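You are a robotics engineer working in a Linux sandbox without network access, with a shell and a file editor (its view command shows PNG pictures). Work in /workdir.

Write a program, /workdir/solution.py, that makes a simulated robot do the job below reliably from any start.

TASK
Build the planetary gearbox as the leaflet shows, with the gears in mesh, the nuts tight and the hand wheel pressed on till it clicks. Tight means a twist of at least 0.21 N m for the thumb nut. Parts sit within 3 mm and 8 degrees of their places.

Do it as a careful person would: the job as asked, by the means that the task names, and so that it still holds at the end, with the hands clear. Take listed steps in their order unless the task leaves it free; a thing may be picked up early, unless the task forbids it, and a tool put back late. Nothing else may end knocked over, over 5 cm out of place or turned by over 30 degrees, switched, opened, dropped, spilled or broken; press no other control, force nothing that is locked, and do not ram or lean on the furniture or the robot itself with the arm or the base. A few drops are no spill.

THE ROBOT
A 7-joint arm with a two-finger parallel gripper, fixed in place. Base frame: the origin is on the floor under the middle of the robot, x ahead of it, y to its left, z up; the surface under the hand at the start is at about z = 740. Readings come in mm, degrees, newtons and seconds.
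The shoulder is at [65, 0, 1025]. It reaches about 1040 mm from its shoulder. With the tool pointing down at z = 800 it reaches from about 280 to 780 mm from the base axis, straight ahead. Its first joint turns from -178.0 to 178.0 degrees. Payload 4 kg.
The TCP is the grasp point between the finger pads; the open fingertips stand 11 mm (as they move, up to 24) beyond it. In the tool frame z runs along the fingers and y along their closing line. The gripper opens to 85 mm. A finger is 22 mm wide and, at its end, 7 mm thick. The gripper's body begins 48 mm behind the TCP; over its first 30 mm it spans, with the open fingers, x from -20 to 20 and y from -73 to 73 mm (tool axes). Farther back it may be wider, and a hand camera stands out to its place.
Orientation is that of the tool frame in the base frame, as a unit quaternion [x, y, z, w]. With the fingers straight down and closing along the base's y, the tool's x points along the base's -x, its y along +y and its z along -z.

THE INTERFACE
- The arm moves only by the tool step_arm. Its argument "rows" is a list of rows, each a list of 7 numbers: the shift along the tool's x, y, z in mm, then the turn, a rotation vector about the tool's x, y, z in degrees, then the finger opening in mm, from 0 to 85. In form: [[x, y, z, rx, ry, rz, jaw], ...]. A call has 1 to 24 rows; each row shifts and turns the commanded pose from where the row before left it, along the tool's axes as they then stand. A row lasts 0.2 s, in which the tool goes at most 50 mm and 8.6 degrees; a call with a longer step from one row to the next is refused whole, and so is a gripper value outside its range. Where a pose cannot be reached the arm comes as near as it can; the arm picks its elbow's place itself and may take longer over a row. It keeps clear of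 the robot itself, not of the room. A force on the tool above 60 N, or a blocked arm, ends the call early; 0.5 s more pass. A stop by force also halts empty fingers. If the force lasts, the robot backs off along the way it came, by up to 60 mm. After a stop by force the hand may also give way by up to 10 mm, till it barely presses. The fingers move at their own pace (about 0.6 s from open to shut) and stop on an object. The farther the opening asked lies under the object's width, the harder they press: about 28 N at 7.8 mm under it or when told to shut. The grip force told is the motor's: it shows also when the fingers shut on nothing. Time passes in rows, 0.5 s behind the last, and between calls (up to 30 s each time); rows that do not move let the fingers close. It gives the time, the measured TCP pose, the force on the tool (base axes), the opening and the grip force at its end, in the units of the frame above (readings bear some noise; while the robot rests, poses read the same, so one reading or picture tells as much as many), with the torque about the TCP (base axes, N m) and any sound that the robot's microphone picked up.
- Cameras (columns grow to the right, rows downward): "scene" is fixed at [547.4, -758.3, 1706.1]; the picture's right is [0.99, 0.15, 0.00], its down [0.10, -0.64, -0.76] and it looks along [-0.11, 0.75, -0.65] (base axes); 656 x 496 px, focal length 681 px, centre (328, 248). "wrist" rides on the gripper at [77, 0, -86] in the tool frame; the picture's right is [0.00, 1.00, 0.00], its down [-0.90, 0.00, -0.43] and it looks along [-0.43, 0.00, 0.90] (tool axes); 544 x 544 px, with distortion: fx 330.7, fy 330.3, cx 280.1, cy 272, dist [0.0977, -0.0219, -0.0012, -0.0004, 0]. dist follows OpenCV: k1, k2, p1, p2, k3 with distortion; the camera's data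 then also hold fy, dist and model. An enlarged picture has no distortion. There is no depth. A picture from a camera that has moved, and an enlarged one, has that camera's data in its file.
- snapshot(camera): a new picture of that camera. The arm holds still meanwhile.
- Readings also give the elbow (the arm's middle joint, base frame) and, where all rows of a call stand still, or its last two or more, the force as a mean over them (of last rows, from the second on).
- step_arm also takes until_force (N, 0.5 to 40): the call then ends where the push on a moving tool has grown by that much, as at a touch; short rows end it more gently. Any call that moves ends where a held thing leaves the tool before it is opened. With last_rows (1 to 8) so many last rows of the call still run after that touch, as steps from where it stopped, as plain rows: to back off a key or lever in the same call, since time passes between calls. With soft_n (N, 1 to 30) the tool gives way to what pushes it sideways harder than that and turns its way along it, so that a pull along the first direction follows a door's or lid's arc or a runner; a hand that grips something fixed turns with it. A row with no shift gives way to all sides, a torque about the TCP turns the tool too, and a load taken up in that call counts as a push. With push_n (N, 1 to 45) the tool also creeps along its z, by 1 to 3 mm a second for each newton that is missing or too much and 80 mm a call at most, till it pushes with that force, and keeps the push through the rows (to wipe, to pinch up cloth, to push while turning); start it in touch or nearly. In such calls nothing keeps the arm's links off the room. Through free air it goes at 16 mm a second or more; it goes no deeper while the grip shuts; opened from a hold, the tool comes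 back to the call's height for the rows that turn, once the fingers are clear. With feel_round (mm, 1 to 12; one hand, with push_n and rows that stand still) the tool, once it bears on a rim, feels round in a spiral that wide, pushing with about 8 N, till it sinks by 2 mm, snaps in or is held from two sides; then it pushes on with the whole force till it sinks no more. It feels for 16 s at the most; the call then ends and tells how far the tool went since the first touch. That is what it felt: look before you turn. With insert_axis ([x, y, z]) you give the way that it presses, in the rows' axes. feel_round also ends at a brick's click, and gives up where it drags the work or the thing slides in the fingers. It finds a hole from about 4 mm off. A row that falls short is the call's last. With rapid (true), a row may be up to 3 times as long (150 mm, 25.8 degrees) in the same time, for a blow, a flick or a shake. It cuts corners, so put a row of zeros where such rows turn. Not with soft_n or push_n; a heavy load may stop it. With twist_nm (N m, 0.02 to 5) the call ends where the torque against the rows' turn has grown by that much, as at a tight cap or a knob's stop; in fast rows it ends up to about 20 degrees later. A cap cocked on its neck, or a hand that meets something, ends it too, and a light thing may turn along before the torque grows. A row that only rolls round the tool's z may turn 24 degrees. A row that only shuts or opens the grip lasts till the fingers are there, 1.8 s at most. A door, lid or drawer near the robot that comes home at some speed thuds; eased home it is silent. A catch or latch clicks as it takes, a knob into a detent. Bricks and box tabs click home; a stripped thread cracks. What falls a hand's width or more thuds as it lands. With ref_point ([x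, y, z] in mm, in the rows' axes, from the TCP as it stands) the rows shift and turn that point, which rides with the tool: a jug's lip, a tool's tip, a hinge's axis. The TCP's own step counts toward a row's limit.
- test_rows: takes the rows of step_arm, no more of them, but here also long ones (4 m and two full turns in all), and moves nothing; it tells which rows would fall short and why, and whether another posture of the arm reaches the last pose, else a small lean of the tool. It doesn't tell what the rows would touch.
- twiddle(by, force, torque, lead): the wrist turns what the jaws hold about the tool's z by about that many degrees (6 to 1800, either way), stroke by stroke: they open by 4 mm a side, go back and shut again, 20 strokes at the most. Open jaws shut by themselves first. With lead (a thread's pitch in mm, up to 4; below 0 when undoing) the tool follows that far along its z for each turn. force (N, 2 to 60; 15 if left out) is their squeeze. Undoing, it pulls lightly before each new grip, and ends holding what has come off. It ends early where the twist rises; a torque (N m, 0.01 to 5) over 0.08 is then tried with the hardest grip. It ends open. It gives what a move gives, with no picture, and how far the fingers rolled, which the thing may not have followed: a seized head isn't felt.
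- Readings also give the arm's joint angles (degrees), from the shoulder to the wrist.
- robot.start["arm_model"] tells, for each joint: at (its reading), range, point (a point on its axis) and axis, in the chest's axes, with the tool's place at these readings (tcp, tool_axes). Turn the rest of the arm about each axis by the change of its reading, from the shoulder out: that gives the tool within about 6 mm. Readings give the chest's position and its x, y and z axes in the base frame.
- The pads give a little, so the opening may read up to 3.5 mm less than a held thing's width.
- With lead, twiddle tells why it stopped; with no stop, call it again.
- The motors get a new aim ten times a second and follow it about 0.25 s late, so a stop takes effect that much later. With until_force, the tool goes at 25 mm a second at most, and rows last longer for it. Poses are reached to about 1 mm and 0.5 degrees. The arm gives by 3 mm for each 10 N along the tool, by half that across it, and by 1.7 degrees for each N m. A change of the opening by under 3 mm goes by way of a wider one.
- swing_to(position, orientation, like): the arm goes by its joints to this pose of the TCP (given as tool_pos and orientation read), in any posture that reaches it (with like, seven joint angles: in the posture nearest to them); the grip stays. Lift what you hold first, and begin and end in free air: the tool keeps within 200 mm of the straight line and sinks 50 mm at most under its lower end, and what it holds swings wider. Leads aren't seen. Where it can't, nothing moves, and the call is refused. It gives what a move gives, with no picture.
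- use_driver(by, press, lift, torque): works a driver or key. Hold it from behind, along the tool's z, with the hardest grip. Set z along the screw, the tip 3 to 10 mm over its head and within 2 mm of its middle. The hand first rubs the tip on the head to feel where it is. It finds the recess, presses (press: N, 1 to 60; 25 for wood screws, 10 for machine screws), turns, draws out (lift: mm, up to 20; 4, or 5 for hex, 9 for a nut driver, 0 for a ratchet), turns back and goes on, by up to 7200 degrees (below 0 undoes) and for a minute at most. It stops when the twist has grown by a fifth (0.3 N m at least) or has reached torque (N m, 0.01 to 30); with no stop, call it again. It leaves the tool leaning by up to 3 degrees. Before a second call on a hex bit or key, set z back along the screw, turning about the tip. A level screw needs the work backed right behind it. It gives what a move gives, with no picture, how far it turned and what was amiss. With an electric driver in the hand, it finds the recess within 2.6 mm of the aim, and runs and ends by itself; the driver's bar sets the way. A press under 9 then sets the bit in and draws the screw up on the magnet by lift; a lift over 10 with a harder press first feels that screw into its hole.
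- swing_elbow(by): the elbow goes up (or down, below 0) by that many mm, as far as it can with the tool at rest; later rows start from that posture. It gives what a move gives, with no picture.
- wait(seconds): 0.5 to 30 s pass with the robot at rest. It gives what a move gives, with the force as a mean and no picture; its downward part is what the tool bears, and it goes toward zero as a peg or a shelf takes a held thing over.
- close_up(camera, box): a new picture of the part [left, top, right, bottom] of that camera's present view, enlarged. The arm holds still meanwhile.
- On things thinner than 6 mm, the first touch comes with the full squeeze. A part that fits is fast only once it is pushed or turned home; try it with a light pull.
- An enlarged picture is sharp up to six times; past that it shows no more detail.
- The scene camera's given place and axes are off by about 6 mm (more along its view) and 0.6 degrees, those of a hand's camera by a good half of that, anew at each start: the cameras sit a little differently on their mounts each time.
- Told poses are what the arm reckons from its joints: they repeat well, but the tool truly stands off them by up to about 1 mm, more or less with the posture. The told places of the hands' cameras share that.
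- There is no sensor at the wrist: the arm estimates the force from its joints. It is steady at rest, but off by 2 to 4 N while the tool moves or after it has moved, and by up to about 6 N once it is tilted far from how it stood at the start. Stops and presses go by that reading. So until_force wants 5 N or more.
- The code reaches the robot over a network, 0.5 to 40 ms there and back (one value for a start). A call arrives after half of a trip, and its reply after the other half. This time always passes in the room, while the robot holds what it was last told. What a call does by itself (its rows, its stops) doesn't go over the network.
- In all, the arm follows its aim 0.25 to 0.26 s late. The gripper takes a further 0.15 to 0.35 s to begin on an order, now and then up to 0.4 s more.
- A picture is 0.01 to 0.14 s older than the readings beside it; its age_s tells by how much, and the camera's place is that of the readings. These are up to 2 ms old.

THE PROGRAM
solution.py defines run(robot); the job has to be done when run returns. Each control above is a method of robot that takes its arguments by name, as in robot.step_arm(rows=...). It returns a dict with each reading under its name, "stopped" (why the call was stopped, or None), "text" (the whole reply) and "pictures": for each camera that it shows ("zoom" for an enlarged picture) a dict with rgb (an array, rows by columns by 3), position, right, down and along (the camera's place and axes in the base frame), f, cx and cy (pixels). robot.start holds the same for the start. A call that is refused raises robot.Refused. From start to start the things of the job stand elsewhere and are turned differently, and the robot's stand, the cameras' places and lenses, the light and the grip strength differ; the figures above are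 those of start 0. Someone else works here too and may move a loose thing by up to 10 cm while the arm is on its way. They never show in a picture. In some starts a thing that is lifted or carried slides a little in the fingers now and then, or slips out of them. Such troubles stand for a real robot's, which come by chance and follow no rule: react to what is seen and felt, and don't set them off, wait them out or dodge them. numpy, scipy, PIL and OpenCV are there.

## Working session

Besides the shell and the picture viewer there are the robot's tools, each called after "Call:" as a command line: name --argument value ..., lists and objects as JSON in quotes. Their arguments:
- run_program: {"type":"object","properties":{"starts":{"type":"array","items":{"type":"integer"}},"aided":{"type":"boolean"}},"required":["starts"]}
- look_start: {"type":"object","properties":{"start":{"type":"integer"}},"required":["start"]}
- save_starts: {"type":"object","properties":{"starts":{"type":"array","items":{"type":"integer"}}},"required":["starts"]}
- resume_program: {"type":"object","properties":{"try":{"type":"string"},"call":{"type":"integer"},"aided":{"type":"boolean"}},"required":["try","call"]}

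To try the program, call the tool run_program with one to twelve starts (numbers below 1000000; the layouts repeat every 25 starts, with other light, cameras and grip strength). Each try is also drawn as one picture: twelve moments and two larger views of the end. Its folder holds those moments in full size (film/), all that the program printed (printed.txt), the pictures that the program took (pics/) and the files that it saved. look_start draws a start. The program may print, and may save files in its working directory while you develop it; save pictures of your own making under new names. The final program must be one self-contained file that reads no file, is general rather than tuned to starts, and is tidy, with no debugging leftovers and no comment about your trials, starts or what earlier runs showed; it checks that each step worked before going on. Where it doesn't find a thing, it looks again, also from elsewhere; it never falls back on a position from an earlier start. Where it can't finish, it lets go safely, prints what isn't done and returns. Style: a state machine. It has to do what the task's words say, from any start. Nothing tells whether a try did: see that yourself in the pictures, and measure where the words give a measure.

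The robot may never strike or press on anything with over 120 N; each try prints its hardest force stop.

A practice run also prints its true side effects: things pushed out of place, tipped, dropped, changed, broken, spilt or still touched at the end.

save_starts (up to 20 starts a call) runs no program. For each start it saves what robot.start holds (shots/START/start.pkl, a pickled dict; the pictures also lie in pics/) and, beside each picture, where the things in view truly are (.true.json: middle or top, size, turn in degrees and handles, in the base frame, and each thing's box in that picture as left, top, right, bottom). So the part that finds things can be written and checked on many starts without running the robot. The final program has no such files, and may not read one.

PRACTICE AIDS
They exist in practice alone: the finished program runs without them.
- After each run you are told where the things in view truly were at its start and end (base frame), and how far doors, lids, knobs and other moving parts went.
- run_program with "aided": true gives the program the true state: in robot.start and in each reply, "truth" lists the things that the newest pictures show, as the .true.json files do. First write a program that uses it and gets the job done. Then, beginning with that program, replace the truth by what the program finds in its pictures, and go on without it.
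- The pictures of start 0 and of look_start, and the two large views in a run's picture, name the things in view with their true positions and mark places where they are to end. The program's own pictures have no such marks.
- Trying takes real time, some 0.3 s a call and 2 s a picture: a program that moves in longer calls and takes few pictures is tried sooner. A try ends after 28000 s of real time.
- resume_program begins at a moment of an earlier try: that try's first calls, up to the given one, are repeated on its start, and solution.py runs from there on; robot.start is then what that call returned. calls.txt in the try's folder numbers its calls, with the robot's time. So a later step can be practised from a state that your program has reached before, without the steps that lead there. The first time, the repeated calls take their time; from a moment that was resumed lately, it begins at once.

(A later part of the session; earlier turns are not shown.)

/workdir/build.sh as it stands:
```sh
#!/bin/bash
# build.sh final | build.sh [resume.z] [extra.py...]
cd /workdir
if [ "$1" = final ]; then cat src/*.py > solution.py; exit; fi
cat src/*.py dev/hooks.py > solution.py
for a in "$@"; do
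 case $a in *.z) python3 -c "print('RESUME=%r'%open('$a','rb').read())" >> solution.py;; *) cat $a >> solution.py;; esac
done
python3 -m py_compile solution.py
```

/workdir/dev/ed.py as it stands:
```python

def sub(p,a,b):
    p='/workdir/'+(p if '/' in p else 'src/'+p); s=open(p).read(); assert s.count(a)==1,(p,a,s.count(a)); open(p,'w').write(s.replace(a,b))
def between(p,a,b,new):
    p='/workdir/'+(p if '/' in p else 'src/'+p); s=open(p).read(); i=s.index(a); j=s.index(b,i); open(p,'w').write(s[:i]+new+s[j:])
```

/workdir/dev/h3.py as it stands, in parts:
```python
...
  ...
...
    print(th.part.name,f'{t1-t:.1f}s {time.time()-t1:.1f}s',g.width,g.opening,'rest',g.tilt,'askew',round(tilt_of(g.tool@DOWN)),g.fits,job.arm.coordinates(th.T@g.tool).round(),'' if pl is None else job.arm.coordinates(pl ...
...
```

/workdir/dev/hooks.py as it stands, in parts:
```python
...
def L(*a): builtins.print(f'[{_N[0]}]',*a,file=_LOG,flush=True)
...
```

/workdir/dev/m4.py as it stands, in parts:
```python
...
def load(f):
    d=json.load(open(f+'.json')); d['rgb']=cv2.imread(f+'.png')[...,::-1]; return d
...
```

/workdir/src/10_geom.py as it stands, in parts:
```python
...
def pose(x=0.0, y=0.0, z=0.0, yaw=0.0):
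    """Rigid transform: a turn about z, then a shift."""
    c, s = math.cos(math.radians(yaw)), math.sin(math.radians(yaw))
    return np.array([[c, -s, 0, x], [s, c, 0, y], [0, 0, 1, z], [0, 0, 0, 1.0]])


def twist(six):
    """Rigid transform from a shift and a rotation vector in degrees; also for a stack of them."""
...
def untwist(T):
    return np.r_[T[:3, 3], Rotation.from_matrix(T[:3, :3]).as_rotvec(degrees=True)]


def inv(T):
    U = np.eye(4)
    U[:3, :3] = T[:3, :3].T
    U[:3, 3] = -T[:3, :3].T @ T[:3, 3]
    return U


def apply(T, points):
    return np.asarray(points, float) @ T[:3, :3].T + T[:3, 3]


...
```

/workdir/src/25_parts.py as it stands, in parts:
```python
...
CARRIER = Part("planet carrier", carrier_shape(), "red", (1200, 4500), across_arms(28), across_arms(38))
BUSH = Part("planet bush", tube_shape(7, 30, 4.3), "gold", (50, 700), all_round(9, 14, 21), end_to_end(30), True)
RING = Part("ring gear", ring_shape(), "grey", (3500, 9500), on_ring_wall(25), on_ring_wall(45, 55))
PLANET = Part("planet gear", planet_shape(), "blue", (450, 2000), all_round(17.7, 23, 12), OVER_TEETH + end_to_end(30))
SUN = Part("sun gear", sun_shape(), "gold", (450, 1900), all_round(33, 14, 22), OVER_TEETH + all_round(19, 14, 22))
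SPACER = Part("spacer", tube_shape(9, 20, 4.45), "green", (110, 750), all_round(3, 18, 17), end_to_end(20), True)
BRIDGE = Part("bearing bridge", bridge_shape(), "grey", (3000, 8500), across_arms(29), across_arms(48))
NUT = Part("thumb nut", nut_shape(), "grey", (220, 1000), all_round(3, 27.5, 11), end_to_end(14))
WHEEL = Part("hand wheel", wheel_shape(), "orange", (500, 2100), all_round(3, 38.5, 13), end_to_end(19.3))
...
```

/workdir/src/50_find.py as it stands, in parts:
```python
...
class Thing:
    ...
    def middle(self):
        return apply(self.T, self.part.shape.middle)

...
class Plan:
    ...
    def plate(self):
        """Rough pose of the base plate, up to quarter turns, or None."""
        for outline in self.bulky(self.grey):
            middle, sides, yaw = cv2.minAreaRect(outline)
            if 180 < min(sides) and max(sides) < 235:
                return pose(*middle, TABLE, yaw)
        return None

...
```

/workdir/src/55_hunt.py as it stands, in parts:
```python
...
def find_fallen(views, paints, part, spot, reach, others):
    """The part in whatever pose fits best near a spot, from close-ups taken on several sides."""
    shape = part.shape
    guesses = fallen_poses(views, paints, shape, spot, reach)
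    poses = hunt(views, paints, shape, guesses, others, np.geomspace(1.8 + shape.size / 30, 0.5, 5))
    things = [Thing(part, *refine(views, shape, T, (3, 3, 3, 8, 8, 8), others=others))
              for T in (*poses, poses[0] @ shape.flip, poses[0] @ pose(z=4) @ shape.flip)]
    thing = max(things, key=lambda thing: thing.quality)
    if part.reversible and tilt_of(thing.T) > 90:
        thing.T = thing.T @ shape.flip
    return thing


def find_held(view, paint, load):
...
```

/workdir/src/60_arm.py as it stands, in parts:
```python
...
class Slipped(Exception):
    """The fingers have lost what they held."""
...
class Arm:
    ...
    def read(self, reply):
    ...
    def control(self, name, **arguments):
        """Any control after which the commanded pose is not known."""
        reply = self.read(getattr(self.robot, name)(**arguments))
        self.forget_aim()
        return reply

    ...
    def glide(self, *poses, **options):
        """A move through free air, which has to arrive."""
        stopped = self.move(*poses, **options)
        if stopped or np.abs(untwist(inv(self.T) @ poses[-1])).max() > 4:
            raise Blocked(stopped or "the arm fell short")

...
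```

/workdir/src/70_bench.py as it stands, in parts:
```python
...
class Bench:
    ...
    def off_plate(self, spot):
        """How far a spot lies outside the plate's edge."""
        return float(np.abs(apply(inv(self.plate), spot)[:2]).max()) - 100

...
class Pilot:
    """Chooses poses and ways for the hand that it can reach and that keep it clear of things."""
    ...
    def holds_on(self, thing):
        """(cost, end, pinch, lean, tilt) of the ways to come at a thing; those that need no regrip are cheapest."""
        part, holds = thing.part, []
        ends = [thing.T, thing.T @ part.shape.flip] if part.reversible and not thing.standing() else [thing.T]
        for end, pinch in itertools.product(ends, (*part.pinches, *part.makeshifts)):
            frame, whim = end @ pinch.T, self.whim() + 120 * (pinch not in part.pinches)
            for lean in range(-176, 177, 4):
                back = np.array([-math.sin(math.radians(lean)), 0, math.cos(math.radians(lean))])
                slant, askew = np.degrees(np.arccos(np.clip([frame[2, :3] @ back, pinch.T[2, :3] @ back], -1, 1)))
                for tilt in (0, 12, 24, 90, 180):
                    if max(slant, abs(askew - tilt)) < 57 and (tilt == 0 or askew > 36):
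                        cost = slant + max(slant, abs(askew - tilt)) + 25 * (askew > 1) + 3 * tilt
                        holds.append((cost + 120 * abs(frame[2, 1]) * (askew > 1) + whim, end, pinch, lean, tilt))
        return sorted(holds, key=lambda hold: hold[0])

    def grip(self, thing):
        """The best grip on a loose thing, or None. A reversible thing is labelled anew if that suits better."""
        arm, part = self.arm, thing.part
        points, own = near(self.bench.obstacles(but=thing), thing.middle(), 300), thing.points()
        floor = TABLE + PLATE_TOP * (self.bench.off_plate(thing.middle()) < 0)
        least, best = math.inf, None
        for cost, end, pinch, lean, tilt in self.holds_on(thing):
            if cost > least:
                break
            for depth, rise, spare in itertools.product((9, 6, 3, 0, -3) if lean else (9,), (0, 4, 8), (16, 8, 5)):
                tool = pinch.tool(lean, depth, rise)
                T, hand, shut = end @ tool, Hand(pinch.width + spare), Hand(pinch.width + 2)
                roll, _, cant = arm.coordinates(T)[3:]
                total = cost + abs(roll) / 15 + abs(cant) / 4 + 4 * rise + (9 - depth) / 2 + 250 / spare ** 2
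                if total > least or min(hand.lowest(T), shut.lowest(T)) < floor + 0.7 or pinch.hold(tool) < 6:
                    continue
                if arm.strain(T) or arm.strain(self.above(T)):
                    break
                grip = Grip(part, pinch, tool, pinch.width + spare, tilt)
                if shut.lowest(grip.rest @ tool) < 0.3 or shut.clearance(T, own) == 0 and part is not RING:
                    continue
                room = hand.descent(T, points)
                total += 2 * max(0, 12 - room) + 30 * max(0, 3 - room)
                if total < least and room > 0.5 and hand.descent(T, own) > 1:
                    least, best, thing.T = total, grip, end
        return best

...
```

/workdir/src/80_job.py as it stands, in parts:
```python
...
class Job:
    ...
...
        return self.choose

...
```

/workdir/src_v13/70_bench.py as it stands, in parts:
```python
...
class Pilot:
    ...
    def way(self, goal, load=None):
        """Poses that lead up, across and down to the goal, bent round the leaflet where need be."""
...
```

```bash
        """Which of the part's like poses on a seat suits the hand best, or None."""
        options = []
        for turn in range(0, 360, load.part.shape.period or 10):
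            T = seat @ pose(yaw=turn) @ inv(load.T)
            room, aside = self.fitting_room(T, load), apart(T @ pose(70), self.bench.plate)
            if room > 0.5:
                cost = 10 * max(0, 6 - room) + aside / 10 + (self.arm.coordinates(T)[3] / 40) ** 2
                options.append((cost + self.whim(), turn))
        return seat @ pose(yaw=min(options)[1]) if options else None

    def free_place(self, load, rest):
        """A pose for the load on a free bit of table within easy reach, or None. `rest` is how it is to lie there."""
        bench, arm = self.bench, self.arm
        points, hand, here = bench.obstacles(), Hand(arm.held + 16), apply(arm.aim, load.middle())
        spots = []
        for radius, azimuth in itertools.product(range(400, 661, 20), arm.bearing(here)[1] + np.arange(-80, 81, 2.5)):
            spot = np.r_[arm.shoulder[:2] + polar(radius, azimuth), TABLE]
            room = min(np.linalg.norm((points[::3] - spot)[:, :2], axis=1).min(), bench.plan.inside(spot) - 25,
                       *(apart(pose(*spot), thing.T) - thing.part.shape.radius for thing in bench.loose),
                       bench.off_plate(spot)) - load.part.shape.radius
            if room > 15:
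                spots.append((np.linalg.norm(spot - here) + 10 * max(0, 50 - room) + 10 * self.whim(), spot))
        for _, spot in sorted(spots, key=lambda option: option[0])[:150]:
            turns = []
            for turn in range(0, 360, 10):
                place = pose(*spot, turn) @ rest
                T = place @ inv(load.T)
                if not arm.strain(T) and not arm.strain(self.above(T)) and hand.descent(T, points) > 8:
                    outward = place[:2, 2] @ unit(spot[:2] - arm.shoulder[:2])
                    swing = np.abs(arm.coordinates(T) - arm.coordinates(arm.aim))[3:].sum()
                    turns.append((swing + abs(arm.coordinates(T)[3]) + 400 * max(0, outward), turn))
            if turns:
                return pose(*spot, min(turns)[1]) @ rest
        return None
E
cat > src/80_job.py <<'E'


# ---------------------------------------------------------------- the job


class Job:
    """The state machine. Each state is a method that returns the next one, or None at the end.

    The plain round for a part is choose, locate, grasp, carry, aim, insert, (screw or press,) check."""

    def __init__(self, robot):
        self.robot = robot
        self.arm = Arm(robot)
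        self.eye = Eye(robot, self.arm)
        scene = View(robot.start["pictures"]["scene"])
        self.middle = scene.ground(scene.centre, TABLE)[0]
        self.steps = leaflet_steps()
        self.step = self.steps[0]
        self.bench = self.pilot = None
        self.thing = self.grip = self.load = self.target = self.last_seen = None
        self.overviews, self.inspected, self.leads, self.doubts = [], [], [], []
        self.surveys = self.setbacks = self.jams = 0
        self.fastened = False

    def run(self):
        state = self.survey
        while state is not None:
            state = self.advance(state)
        self.finish()

    def advance(self, state):
        try:
            return state()
        except Slipped as trouble:
            self.last_seen = apply(self.arm.T, self.load.middle())
            return self.setback(trouble, self.look_round)
        except (Blocked, self.robot.Refused) as trouble:
            return self.setback(trouble, self.back_off)

    def setback(self, why, then):
        """Counts a hitch in the present step and goes on, or gives up after too many."""
        print(f"{self.step.part.name}: {why}")
        self.setbacks += 1
        if self.pilot is not None:
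            self.pilot.variety = 6.0 * max(0, self.setbacks - 3)
        return then if self.setbacks < 16 else None

    # ------------------------------------------------------------ looking for parts

    def home(self):
        """Puts the arm high over the table with the elbow up and the wrist unwound."""
        arm = self.arm
        radius, azimuth, z, *turn = arm.coordinates(arm.aim)
        drawn_in = [arm.stance(min(radius, 520), azimuth, height, *turn) for height in (max(z, TABLE + 160), TABLE + 390)]
        arm.move(raised(arm.aim, max(0, TABLE + 130 - z)), *drawn_in, step=45)
        azimuth = arm.bearing(self.middle)[1]
        T = arm.stance(440, azimuth, TABLE + 390)
        arm.control("swing_to", position=T[:3, 3].tolist(), like=[azimuth, 15, 0, 75, 0, 90, 0],
                    orientation=Rotation.from_matrix(T[:3, :3]).as_quat().tolist())

    def untangle(self):
        _, _, swivel, _, forearm, wrist, _ = self.arm.reply["joint angles"]
        if abs(swivel) > 85 or abs(forearm) > 100 or wrist < 0:
            self.home()

    def survey(self):
        """Looks over the whole table, from other places each time."""
        arm, views = self.arm, []
        self.home()
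        azimuth = arm.bearing(self.middle)[1] + (0, 11, -11)[self.surveys % 3]
        inner = (560, 500, 620)[self.surveys % 3]
        self.surveys += 1
        for radius, lean, offsets in ((inner, 8, (-45, -15, 15, 45)), (740, 27, (48, 24, 0, -24, -48))):
            for offset in offsets:
                arm.move(arm.stance(radius, azimuth + offset, TABLE + 340, lean=lean), jaw=85, step=45)
                views.append(self.eye.look())
        arm.move(arm.stance(520, azimuth - 40, TABLE + 300), step=45)
        self.overviews, self.inspected = views, []
        return self.calibrate if self.bench is None else self.take_stock

    def calibrate(self):
        """Measures the plate and how the camera sits on the hand, from pictures all round the plate."""
        tint = table_tint(self.overviews)
        plan = Plan(self.overviews, tint, self.middle)
        if plan.plate() is None:
            return self.setback("base plate not found", self.survey)
        bench, views = Bench(plan, tint, plan.plate()), []
        pilot = Pilot(self.arm, self.eye, bench)
        radius, azimuth = self.arm.bearing(bench.plate[:3, 3])
        for roll, back, height in ((-110, 15, 150), (-55, 70, 175), (0, 15, 135), (55, 70, 175), (110, 15, 150)):
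            pilot.travel(self.arm.stance(radius, azimuth, TABLE + height, roll) @ pose(-back))
            views.append(self.eye.close_up(apply(bench.plate, PLATE.skin)))
        turns = [bench.plate @ pose(z=z, yaw=quarter + yaw)
                 for z in (-6, 0, 6) for quarter in range(0, 360, 90) for yaw in range(-3, 4)]
        rough, _ = search(views[2], PLATE, turns, 15, 1.2)
        mount, bench.plate, quality = hand_eye(views, PLATE, placed(rough, bench.plate[:3, 3]))
        if quality < 0.65:
            return self.setback("base plate not recognised", self.survey)
        self.eye.mount, self.bench, self.pilot = mount, bench, pilot
        return self.take_stock

    def take_stock(self):
        self.bench.loose = []
        for view in self.overviews:
            view.T = view.told @ self.eye.mount
            self.bench.update(view)
        return self.inspect

    def inspect(self):
        """Takes a nearer look at whatever the survey could not make out."""
        strangers = [stranger for view in self.overviews for stranger in self.bench.strangers(view)]
        spots = [spot for _, spot in strangers if all(np.linalg.norm(spot - done) > 50 for done in self.inspected)]
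        if not spots or len(self.inspected) > 8:
            self.leads = strangers
            return self.choose
        self.inspected.append(spots[0])
        self.pilot.travel(self.pilot.lookout(spots[0], 300))
        self.bench.update(self.eye.look())
        return self.inspect

    def choose(self):
        """Takes up the next kind of part, and pairs parts with seats so that the ways are short."""
        bench, left = self.bench, [step for step in self.steps if not step.done]
        if not left:
            return None
        self.step, self.target = left[0], bench.plate @ left[0].seat
        steps = [step for step in left if step.part is self.step.part]
        things = [thing for thing in bench.loose if thing.part is self.step.part]
        if not things:
            return self.seek
        ways = np.array([[apart(thing.T, bench.plate @ step.seat) - 2000 * min(thing.quality, 0.4)
                          for thing in things] for step in steps])
        step, thing = min(zip(*linear_sum_assignment(ways)), key=lambda pair: ways[pair])
        self.step, self.target, self.thing = steps[step], bench.plate @ steps[step].seat, things[thing]
        return self.locate

    def measure(self, thing, reach):
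        """Fits a loose thing in a close-up and gives the fit's quality."""
        shape, middle = thing.part.shape, thing.middle()
        view, others = self.eye.close_up(thing.points()), self.bench.built()
        turns = np.arange(-6, 6.1, 1.5) if shape.period or not thing.standing() else [0]
        T, _ = search(view, shape, [pose(*middle, yaw) @ pose(*-middle) @ thing.T for yaw in turns], reach, 0.4, others)
        thing.T, thing.quality = refine([view], shape, T, reaches=(0.8, 0.5, 0.3), others=others)
        return thing.quality

    def mislaid(self, thing, why):
        """Strikes a thing off the list, to look for it anew."""
        self.bench.loose = [other for other in self.bench.loose if other is not thing]
        self.last_seen = thing.middle()
        return self.setback(why, self.look_round)

    def locate(self):
        """Looks at the chosen part from nearby; it may have been moved since it was seen."""
        old = self.thing
        self.untangle()
        self.pilot.travel(self.pilot.lookout(old.middle(), 200 + old.part.shape.radius * 0.8))
        seen = [thing for thing in self.bench.update(self.eye.look()) if thing.part is old.part]
        self.thing = min(seen, key=lambda thing: apart(thing.T, old.T), default=old)
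        if old in self.bench.loose:
            self.thing = old
        elif self.thing is old:
            return self.mislaid(old, "no longer where it was")
        if self.measure(self.thing, 4) < (0.68 if old.part is NUT else 0.5):
            self.bench.loose.remove(self.thing)
            self.leads.insert(0, (old.part.paint, self.thing.middle()))
            return self.setback("not seen standing there", self.seek)
        return self.grasp

    def look_round(self):
        """Looks for a part round the place where it was last known to be."""
        bench, part, spot = self.bench, self.step.part, self.last_seen
        self.untangle()
        self.pilot.travel(self.pilot.lookout(np.r_[spot[:2], TABLE], 330))
        view, known = self.eye.look(), [thing.T for thing in bench.loose]
        for thing in bench.update(view):
            if thing.part is part and all(apart(thing.T, T) > 8 for T in known):
                self.thing = thing
                return self.locate
        self.leads = sorted(bench.strangers(view), key=lambda lead: np.linalg.norm(lead[1] - spot)) + [(part.paint, spot)]
        if bench.off_plate(spot) < 60:
            quarters = apply(bench.plate, around([[50, 50, PLATE_TOP]], 4))
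            self.leads += [(part.paint, at) for at in sorted(quarters, key=lambda at: np.linalg.norm(at - spot))]
        return self.seek

    def seek(self):
        """Searches at the next lead for the wanted part, in whatever pose it may have come to rest."""
        bench, part, views = self.bench, self.step.part, []
        spot = next((spot for paint, spot in self.leads if paint == part.paint), None)
        if spot is None:
            self.setbacks += 3
            return self.setback("not in sight", self.survey)
        self.leads = [lead for lead in self.leads if lead[0] != part.paint or math.dist(lead[1][:2], spot[:2]) > 25]
        spot = np.r_[spot[:2], TABLE + (30 if bench.off_plate(spot) < 0 else 10)]
        for side in (-90, 0, 90):
            self.pilot.travel(self.pilot.lookout(spot, 230 + part.shape.size / 2, side))
            views.append(self.eye.close_up(spot + SIDES * (55 + part.shape.size)))
        others = bench.built() + [thing.body() for thing in bench.loose]
        self.thing = find_fallen(views, [bench.masks(view)[part.paint] for view in views], part, spot, 65, others)
        if self.thing.quality < 0.55:
            return self.seek
        if self.seated(self.thing) and (self.fastened or part not in (NUT, WHEEL)):
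            return self.accept
        bench.loose.append(self.thing)
        return self.grasp

    # ------------------------------------------------------------ handling

    def grasp(self):
        arm, thing = self.arm, self.thing
        grip = self.grip = self.pilot.grip(thing)
        if grip is None:
            return self.mislaid(thing, "no room for the fingers")
        gap = thing.points()[:, 2].max() + 14 - Hand(grip.opening).lowest(thing.T @ grip.tool)
        self.pilot.travel(raised(thing.T @ grip.tool, gap), grip.opening)
        if self.measure(thing, 3) < 0.42:
            return self.mislaid(thing, "not under the hand")
        goal = thing.T @ grip.tool
        arm.glide(raised(goal, gap - 8))
        if arm.move(goal, step=5, until_force=8) and arm.T[2, 3] > goal[2, 3] + 2:
            return self.mislaid(thing, "the fingers met something")
        if not arm.pinch(grip.width):
            arm.set_jaw(grip.opening)
            return self.mislaid(thing, "not between the fingers")
        self.bench.loose.remove(thing)
        self.load = Thing(thing.part, inv(grip.tool))
        if self.threaded(thing) and grip.fits:
            self.match_turn(self.target)
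            return self.insert
        arm.move(raised(arm.aim, 12), step=6)
        return self.carry if grip.fits else self.set_down

    def look_at_load(self):
        """Measures how the load sits in the fingers; says whether it could."""
        view = self.eye.close_up(apply(self.arm.T, self.load.points()), margin=24)
        load = find_held(view, paints(view, self.bench.tint)[self.load.part.paint], self.load)
        if load.quality > 0.55:
            self.load = load
        return load.quality > 0.55

    def let_go(self):
        self.arm.set_jaw(self.grip.width + 9)
        self.arm.move(raised(self.arm.aim, 30), step=10)

    def set_down(self):
        """Puts the load on the table, as nearly upright as the grip allows, to take it anew."""
        arm = self.arm
        place = self.pilot.free_place(self.load, self.grip.rest)
        if place is None:
            return self.setback("no free place on the table", None)
        self.pilot.carry(place @ inv(self.load.T), self.load)
        if self.look_at_load():
            arm.glide(raised(place, 30) @ inv(self.load.T), raised(place, 8) @ inv(self.load.T), step=15)
        arm.feel(place[2, 3] - (arm.aim @ self.load.T)[2, 3] - 5, 6, step=1.5)
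        self.thing = Thing(self.load.part, place)
        self.let_go()
        self.setbacks += 1
        if self.grip.tilt > 45:
            self.leads.insert(0, (self.load.part.paint, self.thing.middle()))
            return self.seek
        self.thing.T = pose(*self.thing.middle()[:2], TABLE, yaw_of(place))
        self.bench.loose.append(self.thing)
        return self.locate

    def back_off(self):
        """Frees the hand after a move that did not go as planned."""
        self.arm.move(raised(self.arm.aim, 40), step=10)
        if self.arm.held:
            return self.set_down
        self.home()
        return self.survey if self.bench is None else self.choose

    # ------------------------------------------------------------ fitting

    def carry(self):
        """Brings the load over its seat."""
        target = self.pilot.fitting_pose(self.target, self.load)
        if target is None:
            return self.setback("no room for the hand at its seat", self.set_down)
        self.target = target
        self.pilot.carry(target @ inv(self.load.T), self.load)
        return self.aim

    def refit(self, view, thing, others, sigma, turns=(0,), reach=2.0):
        """Measures a part on the plate anew; says whether it could."""
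        shape, others = thing.part.shape, self.bench.built(but=thing) + others
        T, _ = search(view, shape, [thing.T @ pose(yaw=yaw) for yaw in turns], reach, 0.4, others)
        T, quality = refine([view], shape, T, sigma, reaches=(0.8, 0.5, 0.3), others=others)
        if quality > 0.48:
            thing.T = T
        return quality > 0.48

    def find_seat(self):
        """The present step's seat as the camera sees it from here; the gears' seats go with the carrier's turn."""
        bench, step = self.bench, self.step
        view = self.eye.close_up(apply(bench.plate, PLATE.skin))
        held = [(step.part.shape, view.tool @ self.load.T)]
        plate, quality = refine([view], PLATE, bench.plate, (1, 1, 0.7, 0, 0, 0.2), others=bench.built()[1:] + held)
        if quality > 0.5:
            for thing in bench.fitted:
                thing.T = plate @ inv(bench.plate) @ thing.T
            bench.plate = plate
        if step.part not in (BUSH, PLANET, SUN):
            return bench.plate @ step.seat
        carrier = bench.fitted[0]
        view = self.eye.close_up(carrier.points(), margin=30)
        self.refit(view, carrier, held, (0.4, 0.4, 0, 0, 0, 3), np.arange(-12, 12.1, 1), 0.4)
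        turn = wrap(yaw_of(inv(bench.plate) @ carrier.T), 120)
        if step.part is SUN:
            return bench.plate @ step.seat @ pose(yaw=4 * turn)
        frame = pose(*carrier.T[:2, 3], bench.plate[2, 3], yaw_of(bench.plate) + turn)
        return frame @ step.seat @ pose(yaw=-3 * turn)

    def match_turn(self, seat):
        """Aims at that one of the seat's like poses which is nearest to how the load is turned."""
        turn, period = yaw_of(inv(seat) @ self.arm.aim @ self.load.T), self.step.part.shape.period
        self.target = seat @ pose(yaw=round(turn / period) * period if period else turn)

    def aim(self):
        """Sees load and seat from the same place, so that the arm's own errors drop out, and lines them up."""
        arm, depth = self.arm, self.step.depth
        if not self.look_at_load():
            return self.setback("not recognised in the fingers", self.set_down)
        if self.step.part is NUT and (np.hypot(*self.load.T[:2, 3]) > 1.8 or tilt_of(DOWN @ self.load.T) > 3):
            return self.setback("off the middle of the fingers", self.set_down)
        self.match_turn(self.find_seat())
        goal = self.target @ inv(self.load.T)
        if self.pilot.fitting_room(goal, self.load) == 0:
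            return self.setback("has shifted in the fingers", self.carry)
        arm.glide(raised(goal, max(self.height(), depth + 12)), raised(goal, depth + 10), step=15)
        return self.insert

    def height(self):
        """How far the load stands above its seat."""
        return float((self.arm.T @ self.load.T)[2, 3] - self.target[2, 3])

    def insert(self):
        """Lowers the load onto its seat by feel."""
        arm, step = self.arm, self.step
        arm.move(raised(self.target, -2) @ inv(self.load.T), step=2.5, until_force=9, free=False)
        if step.part in (NUT, WHEEL) and self.height() < step.depth + 2:
            return self.screw if step.part is NUT else self.press
        for force in (12, 15):
            if 2 < self.height() < step.depth - 2:
                arm.feel(-self.height() - 2, force)
        if self.height() < 2:
            self.let_go()
            return self.check
        arm.move(raised(arm.aim, max(5, step.depth + 10 - self.height())), step=5, free=False)
        self.jams += 1
        return self.setback("stuck above its seat", self.carry if self.jams % 2 else self.set_down)

    def screw(self):
        """Runs the nut down its stud and tightens it as far as the grip allows."""
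        arm = self.arm
        if self.fastened:
            arm.screw(-540, 0.4)
        self.fastened = any(arm.screw(900, 0.15) for _ in range(4))
        if self.fastened and not any(arm.screw(45, torque) for torque in (0.31, 0.27, 0.24, 0.22, 0.21, 0.21)):
            self.doubts.append("a thumb nut may not be tight")
        arm.move(raised(arm.aim, 30), step=10)
        return self.check

    def press(self):
        """Pushes the wheel with the shut fingertips, harder each time, until it clicks."""
        arm = self.arm
        top = self.target[2, 3] + self.height() + WHEEL.shape.height
        self.let_go()
        upright = arm.stance(*arm.coordinates(arm.aim)[:4])
        arm.glide(placed(upright, [*self.target[:2, 3], top + fingertip(8) + 8]), jaw=8)
        arm.set_jaw(8, free=True)
        for force in (10, 14, 20, 28, 38):
            arm.feel(-20, force, step=1.0)
            arm.rest()
            self.fastened = "snap" in arm.heard or "click" in arm.heard
            if self.fastened:
                break
        arm.move(raised(arm.aim, 30), step=10)
        return self.check

    def threaded(self, thing):
        """Whether a thing is on the pin or stud of the present seat, at whatever height."""
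        offset, period = inv(self.target) @ thing.T, thing.part.shape.period
        astride = thing.part not in (RING, BRIDGE) or abs(wrap(yaw_of(offset), period)) < 2
        return astride and np.hypot(*offset[:2, 3]) < 2.6 and tilt_of(offset) < 7 and offset[2, 3] < self.step.depth

    def seated(self, thing):
        return self.threaded(thing) and abs(thing.T[2, 3] - self.target[2, 3]) < 2.6

    def check(self):
        """Looks whether the part sits on its seat."""
        arm, part = self.arm, self.step.part
        self.thing = Thing(part, self.target)
        arm.move(self.pilot.above(arm.aim))
        arm.move(arm.aim @ pose(-20), jaw=85)
        seen = self.refit(self.eye.close_up(self.thing.points()), self.thing, [], (1, 1, 2, 0, 0, 3))
        if not seen or not self.seated(self.thing):
            return self.mislaid(self.thing, "not seen on its seat")
        if part in (NUT, WHEEL) and not self.fastened:
            return self.mislaid(self.thing, "not fast")
        return self.accept

    def accept(self):
        self.bench.fitted.append(self.thing)
        self.step.done, self.fastened, self.arm.heard = True, False, ""
        self.setbacks = self.jams = self.pilot.variety = 0
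        return self.choose

    def finish(self):
        """Puts down whatever is still held, takes the hand away and reports."""
        if self.arm.held:
            self.advance(self.set_down)
        self.advance(self.withdraw)
        left = [step.part.name for step in self.steps if not step.done] + self.doubts
        print("not done: " + ", ".join(left) if left else "the gearbox is built")

    def withdraw(self):
        arm = self.arm
        if arm.held:
            arm.feel(TABLE - arm.aim[2, 3], 6)
            self.let_go()
        radius, azimuth, z, *turn = arm.coordinates(arm.aim)
        arm.move(raised(arm.aim, max(0, TABLE + 130 - z)), arm.stance(min(radius, 480), azimuth, TABLE + 260, *turn))


def run(robot):
    Job(robot).run()
E
cat > dev/t.py <<'E'
exec(open('/workdir/dev/ed.py').read())
sub('10_geom.py','def unit(v):','''def near(points, spot, reach):
    """The points within a level distance of a spot."""
    return points[np.linalg.norm(points[:, :2] - spot[:2], axis=1) < reach]


def unit(v):''')
sub('25_parts.py','''    def lowest(self, tool):''','''    def descent(self, tool, points):
        """Least distance to any of the points as the hand comes straight down to this pose."""
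        room = math.inf
        for dz in (0, 12, 28, 50, 80):
            room = room and min(room, self.clearance(raised(tool, dz), points))
        return room

    def lowest(self, tool):''')
f='dev/hooks.py'
sub(f,"in('choose','grasp','carry','insert','screw','press','lost','set_down')","in('choose','grasp','carry','aim','screw','press','look_round','seek','set_down')")
between(f,"        if state.__name__=='lost' and","        if STOP(","""        if state.__name__=='grasp' and not job.thing.standing(): L('   THING',job.thing.middle(),round(tilt_of(job.thing.T)),[(t['centre'],t['tilt']) for t in getattr(robot,'truth',None) or [] if t['name']==st.part.name])
""")
sub(f,"prev.__name__=='survey' and","prev.__name__=='take_stock' and")
s=open(f).read(); i=s.index("        if prev.__name__=='check' and"); open(f,'w').write(s[:i]+"""        if prev.__name__=='accept': L('   seated',untwist(inv(job.bench.plate@st.seat)@job.thing.T))
    if state is None: job.finish()
_grip=Pilot.grip
def _g(self,thing):
    t=time.time(); g=_grip(self,thing)
    if g is None or not g.fits or time.time()-t>1.5: L('   grip',f'{time.time()-t:.1f}s',*(() if g is None else ('w',g.width,g.opening,'rest',g.tilt,'askew',round(tilt_of(g.tool@DOWN)),'fits',g.fits,self.arm.coordinates(thing.T@g.tool).round())))
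    return g
Pilot.grip=_g
_ff=find_fallen
def find_fallen(views,paints,part,spot,reach,others):
    t=time.time(); th=_ff(views,paints,part,spot,reach,others)
    L('   FALLEN',[v.n for v in views],spot.round().tolist(),f'q={th.quality:.2f}',th.middle(),round(tilt_of(th.T)),f'{time.time()-t:.0f}s',[(t['centre'],t['tilt']) for t in getattr(_J[0].robot,'truth',None) or [] if t['name']==part.name])
    with open('fits.pkl','ab') as f:
        for v in views: pickle.dump((v.n,'fallen',part.name,th.T,th.T,th.quality),f)
    return th
_fh=find_held
def find_held(view,paint,load):
    th=_fh(view,paint,load); L('   held',load.part.name,f'q={th.quality:.2f}',th.T[:3,3]-load.T[:3,3],untwist(th.T@inv(load.T))[3:])
    with open('fits.pkl','ab') as f: pickle.dump((view.n,'look_at_load',load.part.name,view.tool@load.T,view.tool@th.T,th.quality),f)
    return th
""")
sub(f,"if not v.dist.any() and hasattr(v,'n'):","if not v.dist.any() and hasattr(v,'n') and fn not in('find_held','<listcomp>','find_fallen'):")
sub(f,"RESUME=None; LOOKAROUND=False","RESUME=None")
E
python3 dev/t.py; ./build.sh; python3 -m pyflakes solution.py 2>/dev/null | head; cat > dev/h3.py <<'E'
# offline test of planner timing
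exec(open('/workdir/dev/h1.py').read())
src=open('dev/hooks.py').read(); exec(src[src.index('def _load'):src.index('STOP=')])
start=pickle.load(open(glob.glob('/workdir/shots/*/start.pkl')[0],'rb'))
class R: start=start
def getjob(run,n):
    job=_load(state(run,n),R); a=Arm(R); 
    for k in('upper_arm','forearm','wrist_limit','held','heard','reply'): 
        if getattr(job.arm,k,None) is None: setattr(job.arm,k,getattr(a,k))
    job.pilot=Pilot(job.arm,job.eye,job.bench); return job
if sys.argv[0].endswith('h3.py'):
  job=getjob('runs/013_start25',52); P=job.pilot
  def rep(th):
    t=time.time(); g=P.grip(th); t1=time.time()
    if g is None: print(th.part.name,None,f'{t1-t:.1f}s'); return
    load=Thing(th.part,inv(g.tool)); job.arm.held=job.arm.width=g.width; job.arm.aim=th.T@g.tool
    pl=None if g.fits else P.free_place(load,g.rest)
    print(th.part.name,f'{t1-t:.1f}s {time.time()-t1:.1f}s',g.width,g.opening,'rest',g.tilt,'askew',round(tilt_of(g.tool@DOWN)),g.fits,job.arm.coordinates(th.T@g.tool).round(),'' if pl is None else job.arm.coordinates(pl@g.tool).round(),flush=True)
  for th in job.bench.loose: rep(th)
  for part,tilt in((BUSH,90),(SPACER,90),(NUT,90),(NUT,180),(PLANET,118),(PLANET,180),(SUN,106),(WHEEL,180),(WHEEL,90)):
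    for yaw in (0,90,180):
        T=pose(600,70,0,yaw)@twist([0,0,0,0,tilt,0])@pose(yaw=7); T=raised(T,TABLE-apply(T,part.shape.skin)[:,2].min()); print(tilt,yaw,end=' '); rep(Thing(part,T))
E
python3 dev/h3.py
```

```text
hand wheel 0.1s 0.0s 38.5 54.5 rest 0 askew 0 True [515.  12. 766.   7.  -0.   0.] 
planet bush 0.1s 0.0s 14 30 rest 0 askew 0 True [471.  -3. 773.   2.  -0.   0.] 
spacer 0.2s 0.0s 18 34 rest 0 askew 0 True [424.  39. 767. -53.  -0.   0.] 
planet gear 0.1s 0.0s 23 39 rest 0 askew 0 True [449.  85. 782.  -0.  -0.   0.] 
planet gear 0.1s 0.0s 23 39 rest 0 askew 0 True [412.  75. 782.   3.  -0.   0.] 
sun gear 0.2s 0.0s 14 30 rest 0 askew 0 True [705. 101. 797.  -1.  -0.   0.] 
ring gear 0.1s 0.0s 15.5 31.5 rest 0 askew 0 True [646.  71. 766.   4.  -0.   0.] 
planet gear 0.3s 0.3s 23 39 rest 0 askew 16 False [781.  86. 784.   7.  16.   2.] [656.  91. 784.   4.  16.   1.]
spacer 0.1s 0.0s 18 34 rest 0 askew 0 True [601.  42. 767. -47.  -0.   0.] 
bearing bridge 0.0s 0.0s 22 38 rest 0 askew 0 True [620.  32. 766. -46.  -0.   0.] 
planet bush 0.1s 0.0s 14 30 rest 0 askew 0 True [595.  -5. 773.  -7.  -0.   0.] 
planet bush 0.1s 0.0s 14 30 rest 0 askew 0 True [559.  18. 773.   5.  -0.   0.] 
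thumb nut 0.1s 0.0s 27.5 43.5 rest 0 askew 0 True [666.  11. 767.   0.  -0.   0.] 
planet carrier 0.0s 0.0s 22 38 rest 0 askew 0 True [298.  47. 766.  11.  -0.   0.] 
spacer 0.1s 0.0s 18 34 rest 0 askew 0 True [385.  64. 767.   3.  -0.   0.] 
thumb nut 0.1s 0.0s 27.5 43.5 rest 0 askew 0 True [421.  32. 767.  35.  -0.   0.] 
thumb nut 0.1s 0.0s 27.5 43.5 rest 0 askew 0 True [351.  28. 767.  -1.  -0.   0.] 
90 0 planet bush 0.7s 0.2s 14 30 rest 12 askew 56 False [542.   7. 770.  -9.  35.   2.] [588.   6. 777. -66. -18.  40.]
90 90 planet bush 1.0s 0.2s 14 22 rest 0 askew 56 False [547.   7. 770. -99.  -2.  35.] [557.   6. 771.   4.  56.   4.]
90 180 planet bush 1.4s 0.2s 14 22 rest 12 askew 68 False [544.   8. 770.  -9. -23.  -4.] [541.   5. 774.  -5.  56.  -5.]
90 0 spacer 0.4s 0.2s 18 34 rest 0 askew 44 False [536.   7. 768. -10.  46.  -0.] [568.   6. 768.  64. -20. -39.]
90 90 spacer 0.8s 0.2s 18 34 rest 0 askew 48 False [546.   7. 769. -99.  -1.  42.] [582.   8. 767. -98.  -7. -48.]
90 180 spacer 1.1s 0.3s 18 26 rest 12 askew 64 False [549.   8. 771.  -9. -27.  -3.] [521.   3. 769.  -3.  52.  -2.]
90 0 thumb nut 0.4s 0.2s 27.5 43.5 rest 12 askew 64 False [567.   7. 770.  -5. -25.  10.] [568.   5. 767.  -5.  52.  -4.]
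90 90 thumb nut 4.2s 0.3s 27.5 43.5 rest 90 askew 116 False [547.   8. 775.  81.  -3.  27.] [580.   5. 775.  95.  -2.  26.]
90 180 thumb nut 3.3s 0.3s 27.5 43.5 rest 90 askew 112 False [540.   7. 776.  -6. -21.  10.] [543.   2. 776.  -7. -22.   3.]
180 0 thumb nut 4.0s 0.3s 27.5 43.5 rest 180 askew 176 False [545.   7. 766. -29.  -3.   2.] [581.   5. 766. -20.  -4.   1.]
180 90 thumb nut 4.2s 0.3s 27.5 43.5 rest 180 askew 176 False [545.   7. 766. -29.  -3.   2.] [581.   5. 766. -20.  -4.   1.]
180 180 thumb nut 4.2s 0.3s 27.5 43.5 rest 180 askew 176 False [545.   7. 766. -29.  -3.   2.] [581.   5. 766. -20.  -4.   1.]
118 0 planet gear 1.2s 0.4s 23 39 rest 90 askew 108 False [575.   7. 770.  -9.  -9.   8.] [579.   4. 781. -94.  -1. -18.]
118 90 planet gear 4.9s 0.3s 41 57 rest 90 askew 116 False [549.   9. 780.  78.  -6.  -1.] [581.   3. 781.  97.  -3.  26.]
118 180 planet gear 4.6s 0.4s 41 57 rest 90 askew 112 False [530.   7. 779.   3.   7.  21.] [590.   5. 781.   5. -22.  -2.]
180 0 planet gear 2.9s 0.2s 41 57 rest 90 askew 136 False [535.   8. 775. -15.  43. -11.] [586.   7. 769.  73. -13. -44.]
180 90 planet gear 3.0s 0.2s 41 57 rest 90 askew 136 False [535.   8. 775. -15.  43. -11.] [586.   7. 770.  73. -13. -44.]
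180 180 planet gear 2.8s 0.2s 41 57 rest 90 askew 136 False [535.   8. 775. -15.  43. -11.] [586.   7. 770.  73. -13. -44.]
106 0 sun gear 1.3s 0.2s 41 57 rest 24 askew 80 False [565.   7. 771.  -7. -25.  10.] [561.   5. 768.  -5.  56.  -5.]
106 90 sun gear 1.1s 0.2s 14 19 rest 0 askew 56 False [ 558.   13.  769. -102.  -18.  -47.] [ 590.    4.  796. -114.   23.   51.]
106 180 sun gear 5.9s 0.3s 14 19 rest 90 askew 96 False [498.   7. 773.  -3.  12.  22.] [552.   3. 785.  -3.  -6.   0.]
180 0 hand wheel 1.4s 0.2s 38.5 54.5 rest 90 askew 144 False [550.   7. 768. -44. -26.  25.] [582.   7. 767. -97.  -6. -54.]
180 90 hand wheel 1.5s 0.2s 38.5 54.5 rest 90 askew 144 False [550.   7. 768. -44. -26.  25.] [582.   7. 767. -97.  -6. -54.]
180 180 hand wheel 1.4s 0.3s 38.5 54.5 rest 90 askew 144 False [550.   7. 768. -44. -26.  25.] [582.   7. 767. -97.  -6. -54.]
90 0 hand wheel 0.2s 0.3s 38.5 54.5 rest 12 askew 64 False [567.   7. 772.  -5. -25.  10.] [571.   5. 769.  -5.  52.  -4.]
90 90 hand wheel 2.5s 0.3s 38.5 54.5 rest 12 askew 68 False [555.  10. 776.  85. -24. -19.] [561.   2. 769.  93.  -3.  56.]
90 180 hand wheel 1.9s 0.2s 38.5 54.5 rest 24 askew 64 False [521.   7. 776. -12.  29.  18.] [585.   4. 776. -64. -18.  36.]
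```

```bash
cd /workdir && cat > dev/t.py <<'E'
exec(open('/workdir/dev/ed.py').read())
f='70_bench.py'
sub(f,"""            for depth, rise, spare in itertools.product((9, 6, 3, 0, -3) if lean else (9,), (0, 4, 8), (16, 8, 5)):
""","""            depths, rises = ((9, 6, 3, 0, -3), (0, 4, -3, 8, -6)) if lean else ((9,), (0, 4, 8))
            for depth, rise, spare in itertools.product(depths, rises, (16, 8, 5)):
""")
sub(f,"4 * rise +","2 * abs(rise) +")
sub('55_hunt.py',"""        thing.T = thing.T @ shape.flip
""","""        thing.T = thing.T @ shape.flip
    if not shape.period:
        thing.T = thing.T @ pose(yaw=math.degrees(math.atan2(thing.T[2, 1], thing.T[2, 0])))
""")
sub('dev/h3.py',"T=pose(600,70,0,yaw)@twist([0,0,0,0,tilt,0])@pose(yaw=7)","T=pose(500,190,0,yaw+25)@twist([0,0,0,0,tilt,0])@pose(yaw=7*(part.shape.period>0))")
sub('dev/h3.py',"  for th in job.bench.loose: rep(th)\n","")
E
python3 dev/t.py; python3 dev/h3.py
```

```text
90 0 planet bush 0.6s 0.3s 14 30 rest 12 askew 68 False [508.  23. 770.   2. -22.  -1.] [483.  22. 774.  28.  50.  26.]
90 90 planet bush 0.4s 0.3s 14 30 rest 0 askew 56 False [479.  27. 767.  88.  -1. -34.] [475.  23. 771.  77.  12.  55.]
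90 180 planet bush 0.3s 0.3s 14 30 rest 0 askew 56 False [481.  23. 767.   2. -34.  -1.] [444.  22. 771.  38.  44.  35.]
90 0 spacer 0.4s 0.4s 18 34 rest 0 askew 56 False [505.  23. 769.   2. -34.  -1.] [463.  25. 765. -35.  46. -32.]
90 90 spacer 0.5s 0.4s 18 34 rest 0 askew 56 False [479.  26. 769.  89.  -1. -34.] [475.  22. 765.  78.  12.  55.]
90 180 spacer 0.4s 0.4s 18 34 rest 0 askew 56 False [485.  23. 769.   2. -34.  -1.] [444.  22. 765.  38.  44.  35.]
90 0 thumb nut 0.2s 0.4s 27.5 43.5 rest 0 askew 56 False [505.  23. 768.   2. -34.  -1.] [468.  24. 765. -34.  46. -32.]
90 90 thumb nut 0.2s 0.3s 27.5 43.5 rest 0 askew 56 False [479.  26. 768.  89.  -1. -34.] [474.  23. 765.  67.  21.  52.]
90 180 thumb nut 0.2s 0.3s 27.5 43.5 rest 12 askew 56 False [454.  23. 768.   2.  34.   1.] [487.  24. 769.  46. -31. -32.]
180 0 thumb nut 3.4s 0.4s 27.5 43.5 rest 90 askew 144 False [490.  23. 767.   2. -36.  -1.] [482.  26. 764. -96.  -5. -54.]
180 90 thumb nut 3.0s 0.4s 27.5 43.5 rest 90 askew 144 False [490.  23. 767.   2. -36.  -1.] [482.  26. 764. -96.  -5. -54.]
180 180 thumb nut 2.7s 0.4s 27.5 43.5 rest 90 askew 144 False [490.  23. 767.   2. -36.  -1.] [482.  26. 764. -96.  -5. -54.]
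118 0 planet gear 1.3s 0.3s 23 39 rest 90 askew 108 False [511.  23. 770.  -1. -10.   6.] [499.  25. 781.  95.  -2.  18.]
118 90 planet gear 1.8s 0.4s 41 57 rest 24 askew 80 False [481.  26. 770.  88.  -8. -38.] [477.  21. 769.  79.  11.  55.]
118 180 planet gear 1.7s 0.4s 23 39 rest 90 askew 108 False [448.  24. 770.  -1.  10.  -6.] [470.  23. 781.  -3. -18.   1.]
180 0 planet gear 5.7s 0.4s 41 57 rest 90 askew 144 False [487.  23. 779.  -5. -36.   3.] [482.  26. 768. -96.  -6. -54.]
180 90 planet gear 7.8s 0.4s 41 57 rest 90 askew 144 False [487.  23. 779.  -5. -36.   3.] [482.  26. 768. -96.  -6. -54.]
180 180 planet gear 7.6s 0.4s 41 57 rest 90 askew 144 False [487.  23. 779.  -5. -36.   3.] [482.  26. 768. -96.  -6. -54.]
106 0 sun gear 0.9s 0.3s 14 30 rest 24 askew 80 False [531.  24. 770.   2. -26.  -9.] [500.  25. 798. -90.   0. -56.]
106 90 sun gear 0.2s 0.2s 14 30 rest 0 askew 56 False [484.  30. 767. -94. -11. -49.] [483.  20. 796. -80. -10.  55.]
106 180 sun gear 0.6s 0.3s 14 30 rest 24 askew 76 False [426.  23. 769.   1.  30.  -6.] [468.  22. 800.  48. -35. -39.]
180 0 hand wheel 1.7s 0.3s 38.5 54.5 rest 90 askew 144 False [487.  23. 768.   2. -36.  -1.] [481.  26. 767. -96.  -5. -54.]
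180 90 hand wheel 1.7s 0.3s 38.5 54.5 rest 90 askew 144 False [487.  23. 768.   2. -36.  -1.] [481.  26. 767. -96.  -5. -54.]
180 180 hand wheel 1.6s 0.3s 38.5 54.5 rest 90 askew 144 False [487.  23. 768.   2. -36.  -1.] [481.  26. 767. -96.  -5. -54.]
90 0 hand wheel 0.1s 0.3s 38.5 54.5 rest 0 askew 56 False [504.  23. 771.   2. -34.  -1.] [470.  24. 765. -34.  46. -31.]
90 90 hand wheel 0.2s 0.3s 38.5 54.5 rest 0 askew 56 False [479.  26. 771.  89.  -1. -34.] [478.  21. 765.  79.  10.  55.]
90 180 hand wheel 0.2s 0.2s 38.5 54.5 rest 12 askew 60 False [455.  23. 771.   2.  30.   1.] [484.  24. 770.  66. -20. -44.]
```

```bash
cd /workdir && cat > dev/t.py <<'E'
exec(open('/workdir/dev/ed.py').read())
sub('70_bench.py',"cost = slant + max(slant, abs(askew - tilt)) +","cost = slant / 2 + 1.5 * max(slant, abs(askew - tilt)) +")
E
python3 dev/t.py; python3 dev/h3.py | head -12
cat > dev/x3.py <<'E'
# practice only: open the fingers on the way once per step, to exercise the recovery
_carry=Pilot.carry; _dropped=set(); _rng=[None]
def _c(self,goal,load):
    job=_J[0]; k=job.steps.index(job.step); arm=self.arm
    if _rng[0] is None: _rng[0]=np.random.default_rng(int(self.bench.plate[0,3]*1000)+SEED)
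    if sys._getframe(1).f_code.co_name!='carry' or k in _dropped or _rng[0].random()>CHANCE(job.step.part): _dropped.add(k); return _carry(self,goal,load)
    _dropped.add(k); glide=arm.glide
    def g(*way,**o):
        ok=[i for i,T in enumerate(way) if i>0 and WHERE(self.bench.off_plate(apply(T,load.middle())))] or [1]
        n=int(_rng[0].choice(ok)); way=list(way)+[way[-1]]*3; m=max(1,n-2)
        glide(*way[:m],**o)
        leg=[arm.aim]+way[m:m+4]; rows=[]
        for i,(a,b) in enumerate(zip(leg,leg[1:])):
            d=untwist(inv(a)@b); c=math.ceil(max(np.linalg.norm(d[:3])/26,np.linalg.norm(d[3:])/8,1e-6))
            rows+=[[*map(float,d/c),arm.held+5.0 if i else arm.jaw]]*c
        w=arm.held; arm.held=0; arm.control('step_arm',rows=rows); arm.jaw=w+5
        L('PRINT dropped at',apply(inv(self.bench.plate)@arm.T,load.T[:3,3]).round()); raise Slipped('test drop')
    arm.glide=g
    try: _carry(self,goal,load)
    finally: del arm.glide
Pilot.carry=_c
SEED=0; CHANCE=lambda p:0.7; WHERE=lambda d:d>25
E
./build.sh dev/x3.py
```

```text
90 0 planet bush 0.5s 0.2s 14 30 rest 12 askew 52 False [476.  23. 768.   2.  38.   1.] [513.  22. 778. -42. -30.  27.]
90 90 planet bush 0.4s 0.3s 14 30 rest 0 askew 48 False [479.  27. 767.  88.  -2. -42.] [479.  23. 773.  87.   2.  48.]
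90 180 planet bush 0.3s 0.3s 14 30 rest 0 askew 56 False [481.  23. 767.   2. -34.  -1.] [444.  22. 771.  38.  44.  35.]
90 0 spacer 0.2s 0.2s 18 34 rest 0 askew 56 False [505.  23. 769.   2. -34.  -1.] [463.  25. 765. -35.  46. -32.]
90 90 spacer 0.4s 0.3s 18 34 rest 0 askew 48 False [479.  27. 767.  88.  -1. -42.] [479.  22. 767.  88.   2.  48.]
90 180 spacer 0.2s 0.2s 18 34 rest 0 askew 56 False [485.  23. 769.   2. -34.  -1.] [444.  22. 765.  38.  44.  35.]
90 0 thumb nut 0.1s 0.2s 27.5 43.5 rest 0 askew 56 False [505.  23. 768.   2. -34.  -1.] [468.  24. 765. -34.  46. -32.]
90 90 thumb nut 0.2s 0.3s 27.5 43.5 rest 0 askew 48 False [479.  27. 767.  88.  -1. -42.] [479.  23. 767.  87.   2.  48.]
90 180 thumb nut 0.1s 0.2s 27.5 43.5 rest 12 askew 56 False [454.  23. 768.   2.  34.   1.] [487.  24. 769.  46. -31. -32.]
180 0 thumb nut 2.7s 0.2s 27.5 43.5 rest 90 askew 144 False [490.  23. 767.   2. -36.  -1.] [482.  26. 764. -96.  -5. -54.]
180 90 thumb nut 2.9s 0.3s 27.5 43.5 rest 90 askew 144 False [490.  23. 767.   2. -36.  -1.] [482.  26. 764. -96.  -5. -54.]
180 180 thumb nut 2.7s 0.2s 27.5 43.5 rest 90 askew 144 False [490.  23. 767.   2. -36.  -1.] [482.  26. 764. -96.  -5. -54.]Traceback (most recent call last):
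  File "/workdir/dev/h3.py", line 21, in <module>
    T=pose(500,190,0,yaw+25)@twist([0,0,0,0,tilt,0])@pose(yaw=7*(part.shape.period>0)); T=raised(T,TABLE-apply(T,part.shape.skin)[:,2].min()); print(tilt,yaw,end=' '); rep(Thing(part,T))
                                                                                                                                                                        ~~~^^^^^^^^^^^^^^^
  File "/workdir/dev/h3.py", line 18, in rep
    print(th.part.name,f'{t1-t:.1f}s {time.time()-t1:.1f}s',g.width,g.opening,'rest',g.tilt,'askew',round(tilt_of(g.tool@DOWN)),g.fits,job.arm.coordinates(th.T@g.tool).round(),'' if pl is None else job.arm.coordinates(pl@g.tool).round(),flush=True)
    ~~~~~^^^^^^^^^^^^^^^^^^^^^^^^^^^^^^^^^^^^^^^^^^^^^^^^^^^^^^^^^^^^^^^^^^^^^^^^^^^^^^^^^^^^^^^^^^^^^^^^^^^^^^^^^^^^^^^^^^^^^^^^^^^^^^^^^^^^^^^^^^^^^^^^^^^^^^^^^^^^^^^^^^^^^^^^^^^^^^^^^^^^^^^^^^^^^^^^^^^^^^^^^^^^^^^^^^^^^^^^^^^^^^^^^^^^^^^^^^^^^^^
BrokenPipeError: [Errno 32] Broken pipe
Exception ignored on flushing sys.stdout:
BrokenPipeError: [Errno 32] Broken pipe
```

```bash
cd /workdir && cat > dev/x4.py <<'E'
_mode=[None]
def _m():
    if _mode[0] is None: _mode[0]=int(_rng[0].integers(3)); L('PRINT mode',_mode[0])
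    return _mode[0]
CHANCE=lambda p:(0.7,0.7*(p in(CARRIER,BUSH,RING,PLANET,SUN)),0.85*(p in(SPACER,BRIDGE,NUT,WHEEL)))[_m()]
WHERE=lambda d:d>25 if _m()==0 else d<5
E
./build.sh dev/x3.py dev/x4.py
```

```text
(no output)
```

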